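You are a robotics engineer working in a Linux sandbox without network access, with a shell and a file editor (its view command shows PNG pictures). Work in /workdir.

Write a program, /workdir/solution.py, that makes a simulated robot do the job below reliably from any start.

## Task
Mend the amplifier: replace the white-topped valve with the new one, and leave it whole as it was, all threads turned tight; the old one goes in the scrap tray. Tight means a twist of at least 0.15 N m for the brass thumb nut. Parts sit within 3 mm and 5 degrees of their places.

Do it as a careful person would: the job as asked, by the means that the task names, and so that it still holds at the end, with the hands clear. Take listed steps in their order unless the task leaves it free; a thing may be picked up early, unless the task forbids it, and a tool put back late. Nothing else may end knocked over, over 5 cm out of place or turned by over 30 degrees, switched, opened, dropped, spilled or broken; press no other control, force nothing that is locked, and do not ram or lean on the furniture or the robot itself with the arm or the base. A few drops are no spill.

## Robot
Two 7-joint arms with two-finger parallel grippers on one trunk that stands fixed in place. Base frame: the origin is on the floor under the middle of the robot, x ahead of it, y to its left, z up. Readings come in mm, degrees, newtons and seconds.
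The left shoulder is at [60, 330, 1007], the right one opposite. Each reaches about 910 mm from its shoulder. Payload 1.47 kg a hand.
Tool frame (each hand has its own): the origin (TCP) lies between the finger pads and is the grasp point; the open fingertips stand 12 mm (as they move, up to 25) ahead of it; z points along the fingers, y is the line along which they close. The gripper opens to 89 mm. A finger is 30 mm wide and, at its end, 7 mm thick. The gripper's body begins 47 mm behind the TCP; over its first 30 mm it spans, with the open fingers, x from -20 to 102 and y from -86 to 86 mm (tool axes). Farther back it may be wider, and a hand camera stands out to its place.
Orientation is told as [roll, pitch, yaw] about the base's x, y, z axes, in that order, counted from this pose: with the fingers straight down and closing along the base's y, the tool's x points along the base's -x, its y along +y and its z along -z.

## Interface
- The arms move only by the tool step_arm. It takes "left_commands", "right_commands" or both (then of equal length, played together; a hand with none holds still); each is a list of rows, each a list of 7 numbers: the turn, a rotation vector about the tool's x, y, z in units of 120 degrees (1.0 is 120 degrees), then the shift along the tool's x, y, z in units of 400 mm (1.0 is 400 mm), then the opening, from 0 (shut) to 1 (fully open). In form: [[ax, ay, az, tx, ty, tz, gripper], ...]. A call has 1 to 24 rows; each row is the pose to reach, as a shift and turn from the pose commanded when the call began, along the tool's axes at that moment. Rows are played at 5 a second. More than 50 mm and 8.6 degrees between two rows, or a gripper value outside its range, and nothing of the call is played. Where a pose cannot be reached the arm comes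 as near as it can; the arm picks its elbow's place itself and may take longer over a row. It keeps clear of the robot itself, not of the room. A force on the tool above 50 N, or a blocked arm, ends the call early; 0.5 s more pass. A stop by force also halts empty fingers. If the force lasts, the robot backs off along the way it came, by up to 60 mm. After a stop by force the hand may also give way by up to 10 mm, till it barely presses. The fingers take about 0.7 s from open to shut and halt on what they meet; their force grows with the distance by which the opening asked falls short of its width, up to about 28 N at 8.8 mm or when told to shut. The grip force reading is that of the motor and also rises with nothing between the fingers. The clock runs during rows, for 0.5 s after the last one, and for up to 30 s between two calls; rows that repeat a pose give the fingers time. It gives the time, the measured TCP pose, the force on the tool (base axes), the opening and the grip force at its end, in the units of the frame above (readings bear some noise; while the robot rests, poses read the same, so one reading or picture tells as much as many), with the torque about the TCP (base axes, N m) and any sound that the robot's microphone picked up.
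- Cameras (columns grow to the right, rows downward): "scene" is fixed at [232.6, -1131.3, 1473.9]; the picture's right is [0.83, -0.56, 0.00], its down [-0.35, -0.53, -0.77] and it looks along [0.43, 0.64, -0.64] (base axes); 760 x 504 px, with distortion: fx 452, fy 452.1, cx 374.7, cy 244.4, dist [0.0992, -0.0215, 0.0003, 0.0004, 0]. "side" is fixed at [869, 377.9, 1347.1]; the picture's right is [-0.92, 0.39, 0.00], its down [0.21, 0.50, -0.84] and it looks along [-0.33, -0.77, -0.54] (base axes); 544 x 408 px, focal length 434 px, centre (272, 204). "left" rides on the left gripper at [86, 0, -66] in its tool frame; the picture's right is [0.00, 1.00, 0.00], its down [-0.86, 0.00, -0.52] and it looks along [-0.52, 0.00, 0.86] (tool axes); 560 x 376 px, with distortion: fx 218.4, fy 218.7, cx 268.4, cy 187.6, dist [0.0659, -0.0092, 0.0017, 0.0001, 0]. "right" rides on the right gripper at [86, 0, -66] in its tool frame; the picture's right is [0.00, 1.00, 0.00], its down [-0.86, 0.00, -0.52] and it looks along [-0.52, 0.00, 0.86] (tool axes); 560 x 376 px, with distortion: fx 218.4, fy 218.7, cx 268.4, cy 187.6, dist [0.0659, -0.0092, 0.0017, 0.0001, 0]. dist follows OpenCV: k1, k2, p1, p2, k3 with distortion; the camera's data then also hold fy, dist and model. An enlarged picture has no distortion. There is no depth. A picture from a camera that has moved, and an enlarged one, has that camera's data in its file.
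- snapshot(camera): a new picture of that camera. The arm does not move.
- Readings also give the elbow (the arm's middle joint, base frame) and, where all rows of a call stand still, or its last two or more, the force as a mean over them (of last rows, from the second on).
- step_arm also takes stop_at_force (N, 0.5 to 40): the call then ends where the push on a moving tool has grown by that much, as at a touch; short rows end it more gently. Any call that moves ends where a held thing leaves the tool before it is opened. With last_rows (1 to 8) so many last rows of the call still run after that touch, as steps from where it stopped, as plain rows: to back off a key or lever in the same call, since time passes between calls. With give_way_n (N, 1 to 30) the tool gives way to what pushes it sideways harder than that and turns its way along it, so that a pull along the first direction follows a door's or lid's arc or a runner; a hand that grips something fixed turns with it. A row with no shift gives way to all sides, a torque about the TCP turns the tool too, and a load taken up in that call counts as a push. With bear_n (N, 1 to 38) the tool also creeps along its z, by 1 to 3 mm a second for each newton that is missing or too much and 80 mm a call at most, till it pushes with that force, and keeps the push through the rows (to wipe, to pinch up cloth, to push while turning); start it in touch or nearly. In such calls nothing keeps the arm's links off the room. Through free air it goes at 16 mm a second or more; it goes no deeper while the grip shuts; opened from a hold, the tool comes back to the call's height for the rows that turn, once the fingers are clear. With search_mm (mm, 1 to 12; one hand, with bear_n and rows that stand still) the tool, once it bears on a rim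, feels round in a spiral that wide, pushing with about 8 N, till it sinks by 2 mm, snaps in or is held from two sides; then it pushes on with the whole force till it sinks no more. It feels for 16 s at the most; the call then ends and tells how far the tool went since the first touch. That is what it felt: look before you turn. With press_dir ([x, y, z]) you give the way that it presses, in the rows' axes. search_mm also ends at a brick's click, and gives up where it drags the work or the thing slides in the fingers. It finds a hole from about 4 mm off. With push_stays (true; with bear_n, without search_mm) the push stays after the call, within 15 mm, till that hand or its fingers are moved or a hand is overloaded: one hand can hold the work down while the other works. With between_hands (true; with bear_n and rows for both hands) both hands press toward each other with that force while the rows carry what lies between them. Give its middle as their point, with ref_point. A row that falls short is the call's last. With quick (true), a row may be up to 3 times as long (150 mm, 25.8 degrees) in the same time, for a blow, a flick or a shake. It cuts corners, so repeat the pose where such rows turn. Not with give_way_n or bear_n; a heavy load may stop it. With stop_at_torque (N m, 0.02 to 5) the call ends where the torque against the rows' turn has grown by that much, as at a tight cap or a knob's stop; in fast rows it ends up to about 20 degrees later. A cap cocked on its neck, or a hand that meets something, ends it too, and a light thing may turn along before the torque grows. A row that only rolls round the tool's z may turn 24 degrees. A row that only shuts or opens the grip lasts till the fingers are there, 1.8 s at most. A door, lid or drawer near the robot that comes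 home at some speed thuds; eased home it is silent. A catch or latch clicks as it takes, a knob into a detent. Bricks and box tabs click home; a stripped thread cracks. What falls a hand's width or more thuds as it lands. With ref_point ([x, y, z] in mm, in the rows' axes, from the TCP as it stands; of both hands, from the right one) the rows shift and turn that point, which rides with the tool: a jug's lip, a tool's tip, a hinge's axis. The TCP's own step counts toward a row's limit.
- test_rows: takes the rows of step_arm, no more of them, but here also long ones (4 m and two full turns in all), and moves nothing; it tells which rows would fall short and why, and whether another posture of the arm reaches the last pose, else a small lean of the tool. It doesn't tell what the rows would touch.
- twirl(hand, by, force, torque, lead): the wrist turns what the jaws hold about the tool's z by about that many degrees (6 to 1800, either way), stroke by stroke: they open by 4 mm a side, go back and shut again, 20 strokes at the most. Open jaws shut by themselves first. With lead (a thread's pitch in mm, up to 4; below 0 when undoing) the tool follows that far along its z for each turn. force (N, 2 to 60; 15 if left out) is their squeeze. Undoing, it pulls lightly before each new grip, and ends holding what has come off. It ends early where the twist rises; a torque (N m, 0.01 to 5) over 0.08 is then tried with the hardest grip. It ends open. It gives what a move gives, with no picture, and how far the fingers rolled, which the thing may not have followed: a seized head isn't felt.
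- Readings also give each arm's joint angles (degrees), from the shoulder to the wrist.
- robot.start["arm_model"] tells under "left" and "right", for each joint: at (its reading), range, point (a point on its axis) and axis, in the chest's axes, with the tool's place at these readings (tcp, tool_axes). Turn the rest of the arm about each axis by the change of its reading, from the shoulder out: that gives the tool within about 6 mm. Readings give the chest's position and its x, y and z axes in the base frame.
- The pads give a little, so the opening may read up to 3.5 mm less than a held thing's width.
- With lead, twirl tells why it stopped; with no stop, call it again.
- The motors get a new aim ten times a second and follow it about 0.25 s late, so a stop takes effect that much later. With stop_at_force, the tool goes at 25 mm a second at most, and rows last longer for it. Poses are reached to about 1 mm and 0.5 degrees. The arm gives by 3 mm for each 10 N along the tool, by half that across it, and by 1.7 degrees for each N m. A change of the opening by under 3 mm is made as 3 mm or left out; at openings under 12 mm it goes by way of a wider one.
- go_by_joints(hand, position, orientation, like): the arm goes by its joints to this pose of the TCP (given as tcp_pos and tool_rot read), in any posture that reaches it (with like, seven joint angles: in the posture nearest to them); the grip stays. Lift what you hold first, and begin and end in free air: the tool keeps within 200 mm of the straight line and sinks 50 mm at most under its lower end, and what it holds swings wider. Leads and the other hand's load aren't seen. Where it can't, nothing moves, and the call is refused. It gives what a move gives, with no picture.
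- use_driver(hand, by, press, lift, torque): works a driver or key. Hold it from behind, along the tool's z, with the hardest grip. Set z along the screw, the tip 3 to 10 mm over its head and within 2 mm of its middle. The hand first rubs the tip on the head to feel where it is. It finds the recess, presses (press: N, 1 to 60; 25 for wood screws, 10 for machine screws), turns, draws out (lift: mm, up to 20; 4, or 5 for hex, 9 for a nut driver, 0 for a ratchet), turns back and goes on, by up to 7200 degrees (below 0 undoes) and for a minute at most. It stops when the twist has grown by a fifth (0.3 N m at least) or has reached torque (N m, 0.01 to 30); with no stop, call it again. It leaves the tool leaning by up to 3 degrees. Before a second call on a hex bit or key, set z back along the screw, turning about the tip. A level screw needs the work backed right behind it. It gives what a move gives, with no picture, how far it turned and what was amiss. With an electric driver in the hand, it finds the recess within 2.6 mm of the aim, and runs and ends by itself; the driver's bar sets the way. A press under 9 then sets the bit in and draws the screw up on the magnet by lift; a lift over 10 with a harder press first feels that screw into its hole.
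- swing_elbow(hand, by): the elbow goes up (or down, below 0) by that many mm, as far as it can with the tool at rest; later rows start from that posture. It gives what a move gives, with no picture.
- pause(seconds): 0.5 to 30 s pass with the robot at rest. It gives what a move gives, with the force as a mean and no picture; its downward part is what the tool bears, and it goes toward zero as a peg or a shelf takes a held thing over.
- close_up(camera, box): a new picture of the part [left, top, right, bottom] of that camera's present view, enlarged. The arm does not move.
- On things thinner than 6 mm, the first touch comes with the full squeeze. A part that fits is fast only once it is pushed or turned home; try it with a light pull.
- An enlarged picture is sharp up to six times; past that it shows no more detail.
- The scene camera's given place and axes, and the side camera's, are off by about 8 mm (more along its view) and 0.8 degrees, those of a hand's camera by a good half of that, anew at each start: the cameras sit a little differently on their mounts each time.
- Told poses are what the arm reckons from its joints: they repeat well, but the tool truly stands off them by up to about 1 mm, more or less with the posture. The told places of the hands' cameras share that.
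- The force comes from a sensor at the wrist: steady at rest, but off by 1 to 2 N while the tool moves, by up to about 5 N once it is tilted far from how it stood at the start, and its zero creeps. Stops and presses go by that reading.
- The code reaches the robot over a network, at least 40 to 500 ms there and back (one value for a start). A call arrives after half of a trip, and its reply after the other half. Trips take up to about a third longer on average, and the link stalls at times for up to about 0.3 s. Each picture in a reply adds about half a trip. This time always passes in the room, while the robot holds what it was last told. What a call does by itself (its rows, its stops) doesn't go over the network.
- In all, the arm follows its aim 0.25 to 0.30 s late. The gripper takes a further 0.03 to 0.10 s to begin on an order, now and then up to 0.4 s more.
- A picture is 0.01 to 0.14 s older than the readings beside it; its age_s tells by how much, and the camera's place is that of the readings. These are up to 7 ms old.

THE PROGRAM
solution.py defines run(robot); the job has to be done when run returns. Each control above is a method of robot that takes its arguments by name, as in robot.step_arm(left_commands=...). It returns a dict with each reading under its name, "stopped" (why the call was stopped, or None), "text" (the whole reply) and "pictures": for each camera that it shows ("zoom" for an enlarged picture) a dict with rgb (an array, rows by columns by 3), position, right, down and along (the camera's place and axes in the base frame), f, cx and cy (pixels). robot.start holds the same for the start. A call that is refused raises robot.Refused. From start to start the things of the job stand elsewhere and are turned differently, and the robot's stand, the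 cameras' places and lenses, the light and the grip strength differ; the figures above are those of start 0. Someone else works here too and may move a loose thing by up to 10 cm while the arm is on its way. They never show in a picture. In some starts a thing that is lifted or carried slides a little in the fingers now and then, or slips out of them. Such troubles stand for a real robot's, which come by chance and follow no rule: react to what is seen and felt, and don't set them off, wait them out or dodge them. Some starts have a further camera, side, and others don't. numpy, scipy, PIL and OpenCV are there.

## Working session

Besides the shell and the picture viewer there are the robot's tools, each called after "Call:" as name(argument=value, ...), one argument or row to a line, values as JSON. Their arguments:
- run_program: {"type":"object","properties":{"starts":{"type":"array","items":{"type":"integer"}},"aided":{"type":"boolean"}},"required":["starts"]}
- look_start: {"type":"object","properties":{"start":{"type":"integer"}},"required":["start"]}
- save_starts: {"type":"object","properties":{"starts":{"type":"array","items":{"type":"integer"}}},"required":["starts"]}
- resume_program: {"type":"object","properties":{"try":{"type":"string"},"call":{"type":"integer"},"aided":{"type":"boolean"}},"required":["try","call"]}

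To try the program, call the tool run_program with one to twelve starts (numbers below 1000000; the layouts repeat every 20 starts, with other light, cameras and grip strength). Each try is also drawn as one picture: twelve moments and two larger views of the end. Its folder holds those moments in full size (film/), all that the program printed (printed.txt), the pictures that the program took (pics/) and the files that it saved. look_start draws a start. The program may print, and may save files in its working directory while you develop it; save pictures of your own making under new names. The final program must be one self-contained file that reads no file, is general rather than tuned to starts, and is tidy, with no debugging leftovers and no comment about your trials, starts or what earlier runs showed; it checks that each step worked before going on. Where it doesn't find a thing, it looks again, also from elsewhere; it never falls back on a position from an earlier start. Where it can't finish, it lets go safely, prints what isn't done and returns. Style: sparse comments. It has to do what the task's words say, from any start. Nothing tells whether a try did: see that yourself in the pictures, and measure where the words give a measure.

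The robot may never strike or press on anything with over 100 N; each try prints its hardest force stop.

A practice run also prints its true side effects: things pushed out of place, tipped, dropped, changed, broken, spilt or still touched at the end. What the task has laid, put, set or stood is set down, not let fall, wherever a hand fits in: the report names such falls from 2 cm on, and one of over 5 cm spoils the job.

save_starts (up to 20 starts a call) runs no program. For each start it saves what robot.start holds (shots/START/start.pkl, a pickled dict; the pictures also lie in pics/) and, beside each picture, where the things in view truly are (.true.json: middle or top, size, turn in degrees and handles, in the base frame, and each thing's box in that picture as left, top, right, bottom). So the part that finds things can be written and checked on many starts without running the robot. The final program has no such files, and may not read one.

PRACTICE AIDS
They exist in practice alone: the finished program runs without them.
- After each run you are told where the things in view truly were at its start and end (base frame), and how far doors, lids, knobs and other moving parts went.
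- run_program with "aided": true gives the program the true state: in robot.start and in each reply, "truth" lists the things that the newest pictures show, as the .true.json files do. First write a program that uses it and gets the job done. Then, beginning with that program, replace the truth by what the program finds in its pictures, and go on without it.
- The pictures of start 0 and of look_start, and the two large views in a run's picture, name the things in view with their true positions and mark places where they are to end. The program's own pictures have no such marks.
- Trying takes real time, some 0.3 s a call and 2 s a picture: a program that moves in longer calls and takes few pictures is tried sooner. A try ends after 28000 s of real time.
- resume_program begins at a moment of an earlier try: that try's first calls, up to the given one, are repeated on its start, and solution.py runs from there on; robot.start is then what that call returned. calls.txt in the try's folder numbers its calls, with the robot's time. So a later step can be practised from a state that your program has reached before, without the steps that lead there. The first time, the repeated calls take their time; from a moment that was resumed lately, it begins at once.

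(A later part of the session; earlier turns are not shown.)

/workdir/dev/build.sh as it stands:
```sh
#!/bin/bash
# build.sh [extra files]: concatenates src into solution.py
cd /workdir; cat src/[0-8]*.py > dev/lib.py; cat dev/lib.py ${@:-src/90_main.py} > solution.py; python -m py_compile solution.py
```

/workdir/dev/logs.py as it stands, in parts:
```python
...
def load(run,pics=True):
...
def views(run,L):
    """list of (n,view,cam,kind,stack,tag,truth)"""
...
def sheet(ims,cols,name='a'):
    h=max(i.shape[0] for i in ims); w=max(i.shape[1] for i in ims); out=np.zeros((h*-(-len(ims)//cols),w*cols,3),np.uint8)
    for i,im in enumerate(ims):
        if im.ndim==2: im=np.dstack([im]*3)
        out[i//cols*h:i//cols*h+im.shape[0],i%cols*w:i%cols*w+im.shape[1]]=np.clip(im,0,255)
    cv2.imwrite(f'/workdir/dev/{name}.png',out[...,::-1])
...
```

```bash
cd /workdir; cat dev/layout.py; python -c "
import pickle,numpy as np
np.set_printoptions(precision=0,suppress=True,linewidth=170)
l=pickle.load(open('dev/layouts.pkl','rb'))
for s in range(20): print(s,{k:np.round(v).tolist() if v is not None else None for k,v in l[s].items()})
"; cat shots/0/pics/*scene.true.json | head -c 3000
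```

```text
import pickle,json,glob,numpy as np,cv2,sys
sys.path.insert(0,'dev'); from base import *
def ortho(pic,z,x0=100,y0=-1000,W=1900,H=1000,res=2):
    xs,ys=np.meshgrid(np.arange(H//res)*res+x0,np.arange(W//res)*res+y0,indexing='ij')
    uv=project(pic,np.c_[xs.ravel(),ys.ravel(),np.full(xs.size,z)]).reshape(*xs.shape,2).astype(np.float32)
    return cv2.remap(pic['rgb'],uv[...,0],uv[...,1],cv2.INTER_LINEAR),xs,ys
out={}
for s in range(20):
    d=pickle.load(open(f'shots/{s}/start.pkl','rb'))
    T={}
    for f in glob.glob(f'shots/{s}/pics/*.true.json'):
        for t in json.load(open(f))['things']: T[(t['name'],tuple(t.get('centre',t.get('top'))))]=t
    g=lambda n:[np.array(k[1]) for k in T if k[0]==n]
    nv=[v for v in g('valve') if v[2]<800][0]
    hold=g('valve holder'); tray=g('scrap tray')
    for cam in ('scene','right','left'):
        im,xs,ys=ortho(d['pictures'][cam],755); f=im.astype(float)+1
        if not hold:
            m=((f[...,0]/f[...,2]>1.5)&(f[...,1]/f[...,0]>.65)&(f[...,0]>70)).astype(np.uint8)
            n,l,st,c=cv2.connectedComponentsWithStats(m)
            for i in range(1,n):
                p=np.array([100+2*c[i,1],-1000+2*c[i,0],752])
                if 700<st[i,4]<2200 and np.linalg.norm(p-nv)<250: hold=[p.round()]
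        if not tray:
            m=((f[...,0]/f[...,1]>2)&(f[...,0]>50)).astype(np.uint8)
            n,l,st,c=cv2.connectedComponentsWithStats(m)
            for i in range(1,n):
                if 2500<st[i,4]<8000: tray=[np.array([100+2*c[i,1],-1000+2*c[i,0],755]).round()]
    r=lambda p:'%3d/%3d'%(np.hypot(p[0]-60,p[1]-330),np.hypot(p[0]-60,p[1]+330))
    nuts=sorted(g('brass thumb nut'),key=lambda p:p[1])
    yaw=[t['yaw'] for k,t in T.items() if k[0]=='valve' and k[1][2]<800][0]
    print(s,'nutR',r(nuts[0]),'nutL',r(nuts[1]),'sock',r(g('white-topped valve')[0]),'new',r(nv),'holder',hold and (r(hold[0]),hold[0][:2]),'tray',tray and (r(tray[0]),tray[0][:2]))
    out[s]=dict(nuts=nuts,new=nv,new_yaw=yaw,holder=hold[0] if hold else None,tray=tray[0] if tray else None,sock=g('white-topped valve')[0])
pickle.dump(out,open('dev/layouts.pkl','wb'))
0 {'nuts': [[654.0, -451.0, 897.0], [678.0, -289.0, 897.0]], 'new': [516.0, -828.0, 755.0], 'new_yaw': -2.0, 'holder': [627.0, -817.0, 752.0], 'tray': [627.0, -109.0, 755.0], 'sock': [661.0, -405.0, 840.0]}
1 {'nuts': [[316.0, -500.0, 897.0], [444.0, -397.0, 897.0]], 'new': [191.0, -714.0, 755.0], 'new_yaw': -137.0, 'holder': [250.0, -646.0, 752.0], 'tray': [669.0, -162.0, 755.0], 'sock': [352.0, -471.0, 840.0]}
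2 {'nuts': [[665.0, -362.0, 897.0], [643.0, -199.0, 897.0]], 'new': [663.0, -617.0, 761.0], 'new_yaw': 49.0, 'holder': [626.0, -593.0, 752.0], 'tray': [631.0, 64.0, 755.0], 'sock': [659.0, -316.0, 840.0]}
3 {'nuts': [[637.0, -325.0, 897.0], [645.0, -162.0, 897.0]], 'new': [603.0, -633.0, 755.0], 'new_yaw': -93.0, 'holder': [602.0, -462.0, 752.0], 'tray': [642.0, 277.0, 755.0], 'sock': [639.0, -279.0, 840.0]}
4 {'nuts': [[618.0, -74.0, 897.0], [623.0, 90.0, 897.0]], 'new': [576.0, -383.0, 755.0], 'new_yaw': -176.0, 'holder': [656.0, -332.0, 752.0], 'tray': [617.0, 295.0, 755.0], 'sock': [620.0, -28.0, 840.0]}
5 {'nuts': [[600.0, -288.0, 897.0], [659.0, -135.0, 897.0]], 'new': [755.0, -505.0, 755.0], 'new_yaw': 176.0, 'holder': [644.0, -489.0, 752.0], 'tray': [631.0, 135.0, 755.0], 'sock': [617.0, -245.0, 840.0]}
6 {'nuts': [[637.0, 16.0, 897.0], [677.0, 175.0, 897.0]], 'new': [556.0, -220.0, 755.0], 'new_yaw': -54.0, 'holder': [652.0, -301.0, 752.0], 'tray': [628.0, 395.0, 755.0], 'sock': [648.0, 61.0, 840.0]}
7 {'nuts': [[643.0, 98.0, 897.0], [603.0, 257.0, 897.0]], 'new': [565.0, -18.0, 755.0], 'new_yaw': 127.0, 'holder': [631.0, -96.0, 752.0], 'tray': [625.0, 533.0, 755.0], 'sock': [632.0, 142.0, 840.0]}
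8 {'nuts': [[607.0, -204.0, 897.0], [662.0, -50.0, 897.0]], 'new': [528.0, -462.0, 755.0], 'new_yaw': 44.0, 'holder': [617.0, -373.0, 752.0], 'tray': [667.0, 322.0, 755.0], 'sock': [622.0, -161.0, 840.0]}
9 {'nuts': [[508.0, -487.0, 897.0], [578.0, -339.0, 897.0]], 'new': [458.0, -657.0, 755.0], 'new_yaw': 140.0, 'holder': [362.0, -575.0, 752.0], 'tray': [892.0, -106.0, 755.0], 'sock': [528.0, -446.0, 840.0]}
10 {'nuts': [[715.0, -473.0, 897.0], [672.0, -315.0, 897.0]], 'new': [647.0, -677.0, 761.0], 'new_yaw': 128.0, 'holder': [693.0, -662.0, 752.0], 'tray': [647.0, 64.0, 755.0], 'sock': [703.0, -428.0, 840.0]}
11 {'nuts': [[703.0, -18.0, 897.0], [594.0, 105.0, 897.0]], 'new': [531.0, -219.0, 755.0], 'new_yaw': 7.0, 'holder': [643.0, -238.0, 752.0], 'tray': [646.0, 431.0, 755.0], 'sock': [672.0, 16.0, 840.0]}
12 {'nuts': [[702.0, 94.0, 897.0], [635.0, 244.0, 897.0]], 'new': [554.0, -137.0, 755.0], 'new_yaw': -6.0, 'holder': [682.0, -152.0, 752.0], 'tray': [655.0, 490.0, 755.0], 'sock': [683.0, 136.0, 840.0]}
13 {'nuts': [[662.0, -261.0, 897.0], [661.0, -97.0, 897.0]], 'new': [792.0, -463.0, 755.0], 'new_yaw': 130.0, 'holder': [712.0, -408.0, 752.0], 'tray': [700.0, 264.0, 755.0], 'sock': [662.0, -215.0, 840.0]}
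14 {'nuts': [[696.0, 248.0, 897.0], [578.0, 362.0, 897.0]], 'new': [690.0, 33.0, 755.0], 'new_yaw': 41.0, 'holder': [780.0, 97.0, 752.0], 'tray': [292.0, 564.0, 755.0], 'sock': [663.0, 280.0, 840.0]}
15 {'nuts': [[702.0, -280.0, 897.0], [616.0, -140.0, 897.0]], 'new': [644.0, -405.0, 755.0], 'new_yaw': -93.0, 'holder': [629.0, -523.0, 752.0], 'tray': [653.0, 224.0, 755.0], 'sock': [677.0, -240.0, 840.0]}
16 {'nuts': [[586.0, 136.0, 897.0], [633.0, 293.0, 897.0]], 'new': [534.0, -185.0, 755.0], 'new_yaw': -23.0, 'holder': [622.0, -226.0, 752.0], 'tray': [658.0, 469.0, 755.0], 'sock': [599.0, 180.0, 840.0]}
17 {'nuts': [[694.0, -39.0, 897.0], [599.0, 94.0, 897.0]], 'new': [533.0, -357.0, 755.0], 'new_yaw': 50.0, 'holder': [614.0, -258.0, 752.0], 'tray': [662.0, 387.0, 755.0], 'sock': [667.0, -2.0, 840.0]}
18 {'nuts': [[648.0, -191.0, 897.0], [607.0, -32.0, 897.0]], 'new': [745.0, -479.0, 755.0], 'new_yaw': 158.0, 'holder': [620.0, -473.0, 752.0], 'tray': [581.0, 214.0, 755.0], 'sock': [637.0, -146.0, 840.0]}
19 {'nuts': [[663.0, -181.0, 897.0], [635.0, -19.0, 897.0]], 'new': [728.0, -374.0, 755.0], 'new_yaw': -178.0, 'holder': [622.0, -380.0, 752.0], 'tray': [653.0, 311.0, 755.0], 'sock': [655.0, -135.0, 840.0]}
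{"time_s": 0.0, "things": [{"name": "valve power amplifier", "centre": [706.0, -376.0, 821.0], "size": [300.0, 170.0, 161.0], "yaw": -99.0, "tilt": 0, "foot_top_z": [740.0, 901.0], "box": [312, 178, 424, 293]}, {"name": "retaining bar", "centre": [666.0, -370.0, 884.0], "size": [196.0, 39.0, 12.0], "yaw": -99.0, "tilt": 0, "foot_top_z": [878.0, 890.0], "box": [325, 179, 373, 232]}, {"name": "valve", "centre": [672.0, -334.0, 840.0], "size": [32.0, 32.0, 98.0], "yaw": -99.0, "tilt": 0, "foot_top_z": [791.0, 889.0], "box": [336, 193, 350, 227]}, {"name": "valve", "centre": [516.0, -828.0, 755.0], "size": [32.0, 32.0, 98.0], "yaw": -2.0, "tilt": 91, "foot_top_z": [736.0, 775.0], "box": [394, 398, 437, 451]}, {"name": "brass thumb nut", "centre": [678.0, -289.0, 897.0], "size": [23.0, 24.0, 13.0], "yaw": -99.0, "tilt": 0, "foot_top_z": [890.0, 903.0], "box": [329, 177, 339, 186]}, {"name": "brass thumb nut", "centre": [654.0, -451.0, 897.0], "size": [23.0, 24.0, 13.0], "yaw": -99.0, "tilt": 0, "foot_top_z": [890.0, 903.0], "box": [356, 213, 368, 223]}, {"name": "white-topped valve", "centre": [661.0, -405.0, 840.0], "size": [32.0, 32.0, 98.0], "yaw": -99.0, "tilt": 0, "foot_top_z": [791.0, 889.0], "box": [347, 209, 360, 244]}, {"name": "poweramp scrap", "top": [627.0, -109.0, 744.0], "size": [104.0, 134.0], "yaw": -113.0}, {"name": "scrap tray", "centre": [627.0, -109.0, 755.0], "size": [110.0, 140.0, 30.0], "yaw": -113.0, "tilt": 0, "foot_top_z": [740.0, 770.0], "box": [263, 186, 316, 220]}, {"name": "power amplifier level knob", "centre": [604.0, -433.0, 771.0], "handles": [[602.0, -433.0, 771.0]], "moves": "turns", "axis": [0.99, -0.15, 0.0], "pivot": [610.0, -434.0, 771.0], "now": 100.0, "shut_open": [0.0, 270.0], "box": [337, 261, 344, 270]}, {"name": "power amplifier presence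 knob", "centre": [597.0, -478.0, 771.0], "handles": [[596.0, -477.0, 771.0]], "moves": "turns", "axis": [0.99, -0.15, 0.0], "pivot": [603.0, -479.0, 771.0], "now": 100.0, "shut_open": [0.0, 270.0], "box": [344, 273, 352, 282]}]}
```

View /workdir/start0/pics/000_side.png

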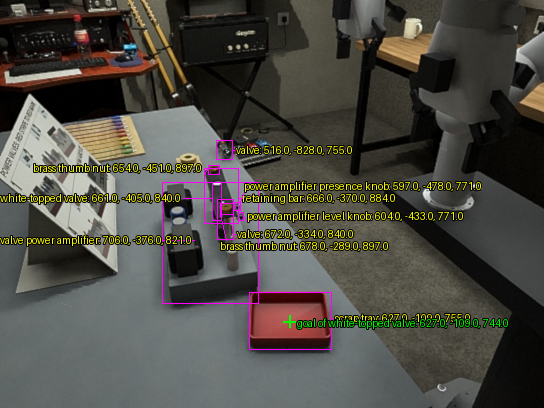

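View /workdir/start0/pics/000_scene.png

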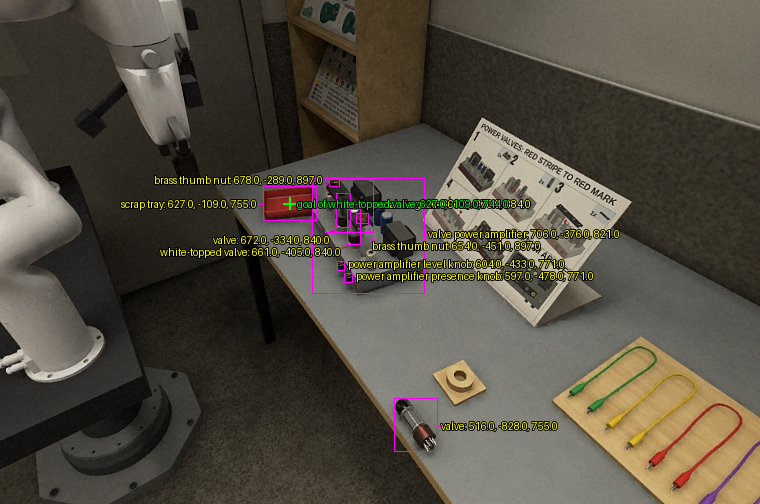

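```bash
cd /workdir; dev/build.sh dev/rec.py; cat > dev/t_v.py <<'E'
import sys; sys.path.insert(0,'dev')
from logs import *; import lib as L; from lib import *
V=views('011_start0',L); ims=[v.rgb for v in V if v.tag=='cal'][:2]+[v.rgb for v in V if v.tag=='nut']
for s in (0,1,2,5,9,15):
    V=views(f'011_start{s}',L); ims+=[v.rgb for v in V if v.tag=='valve' and v.kind=='zoom'][:1]
print([i.shape for i in ims])
sheet([cv2.resize(i,(560,376),interpolation=cv2.INTER_AREA) for i in ims],3)
E
python dev/t_v.py; ls runs/006_start3/pics runs/007_start3/pics runs/008_start3/pics runs/009_start3/pics | head -80
```

```text
[(376, 560, 3), (376, 560, 3), (375, 560, 3), (375, 560, 3), (375, 560, 3), (375, 560, 3), (375, 560, 3), (375, 560, 3), (375, 560, 3)]
runs/006_start3/pics:
000_left.json
000_left.png
000_right.json
000_right.png
000_scene.json
000_scene.png
000_side.json
000_side.png
050_zoom.json
050_zoom.png
059_zoom.json
059_zoom.png
107_zoom.json
107_zoom.png
114_zoom.json
114_zoom.png
123_right.json
123_right.png
130_zoom.json
130_zoom.png
134_zoom.json
134_zoom.png
136_zoom.json
136_zoom.png
139_zoom.json
139_zoom.png
151_zoom.json
151_zoom.png
153_zoom.json
153_zoom.png

runs/007_start3/pics:
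154_zoom.json
154_zoom.png
212_zoom.json
212_zoom.png
214_zoom.json
214_zoom.png
217_zoom.json
217_zoom.png
220_zoom.json
220_zoom.png

runs/008_start3/pics:
155_zoom.json
155_zoom.png
180_zoom.json
180_zoom.png
183_zoom.json
183_zoom.png

runs/009_start3/pics:
155_zoom.json
155_zoom.png
```

View /workdir/dev/a.png

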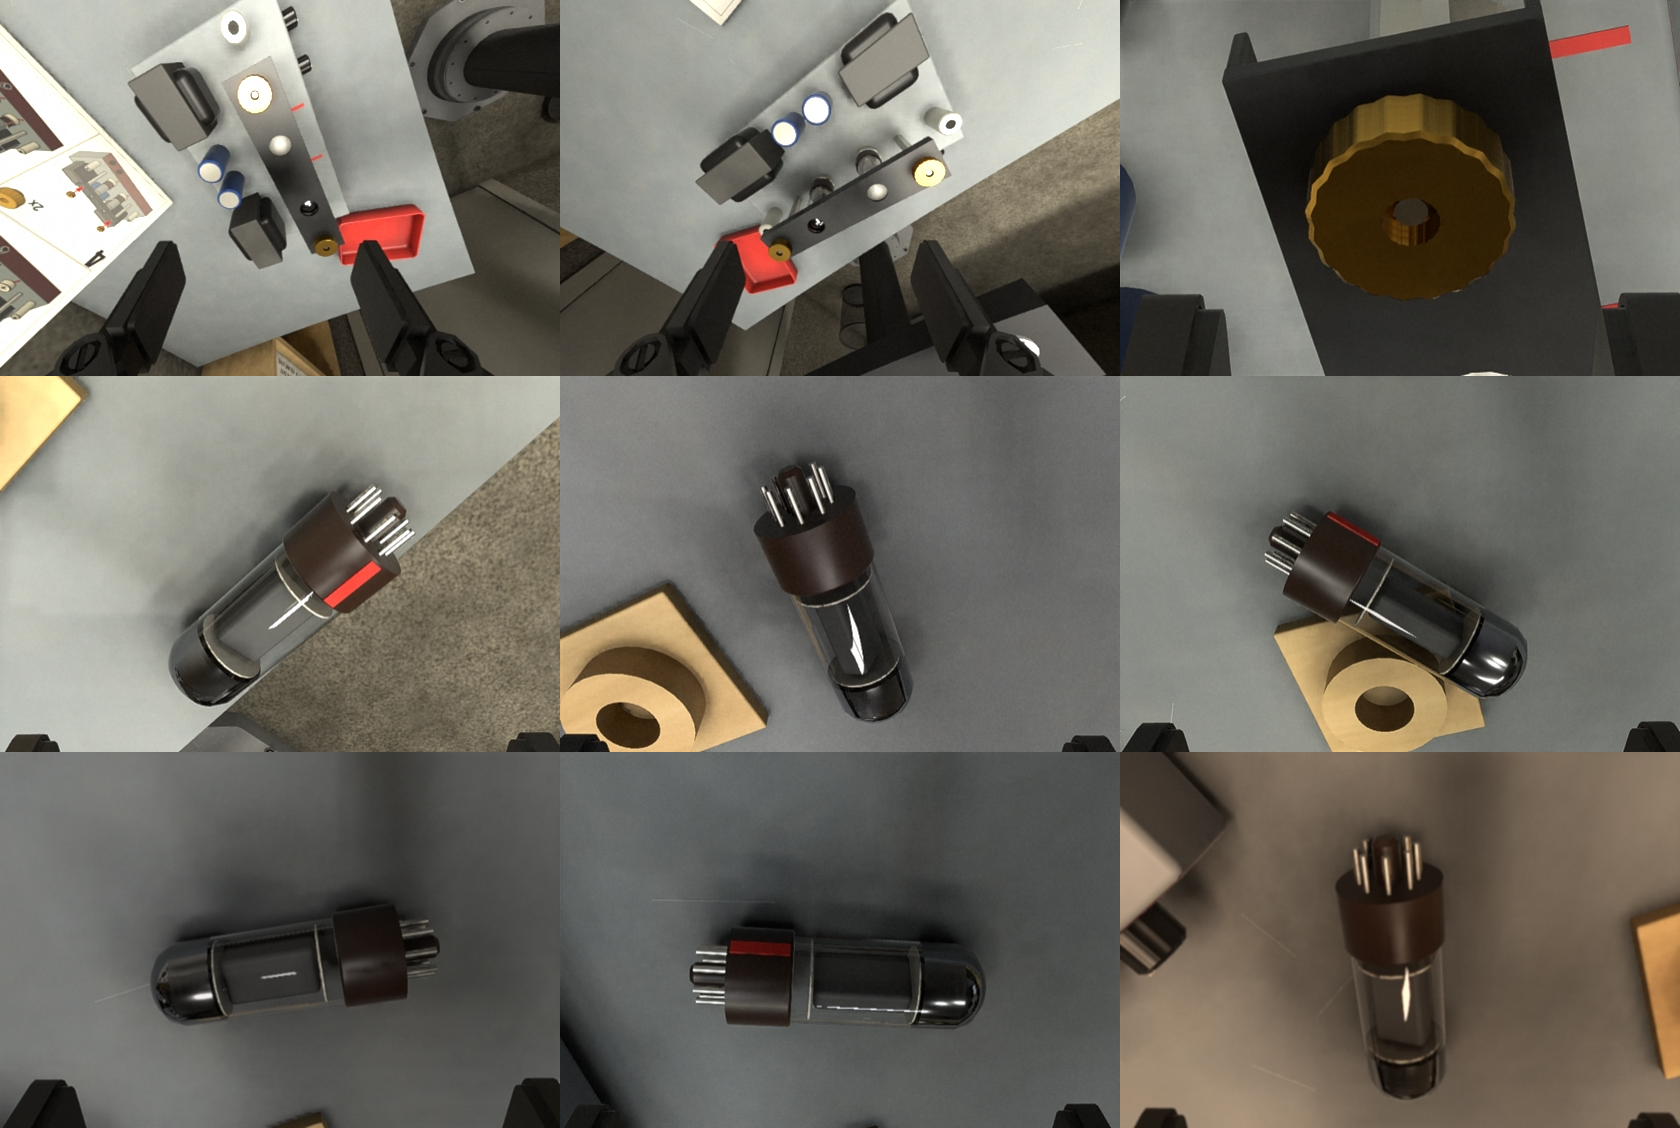

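```bash
cd /workdir; python - <<'E'
import cv2,glob,sys
sys.path.insert(0,'dev'); from logs import *
fs=['runs/006_start3/pics/%s_zoom.png'%k for k in('107','114','130','134','139','151')]+['runs/007_start3/pics/%s_zoom.png'%k for k in('154','212','214','217','220')]+['runs/008_start3/pics/180_zoom.png']
sheet([cv2.resize(cv2.imread(f)[...,::-1],(420,282),interpolation=cv2.INTER_AREA) for f in fs],4)
E
```

```text
(no output)
```

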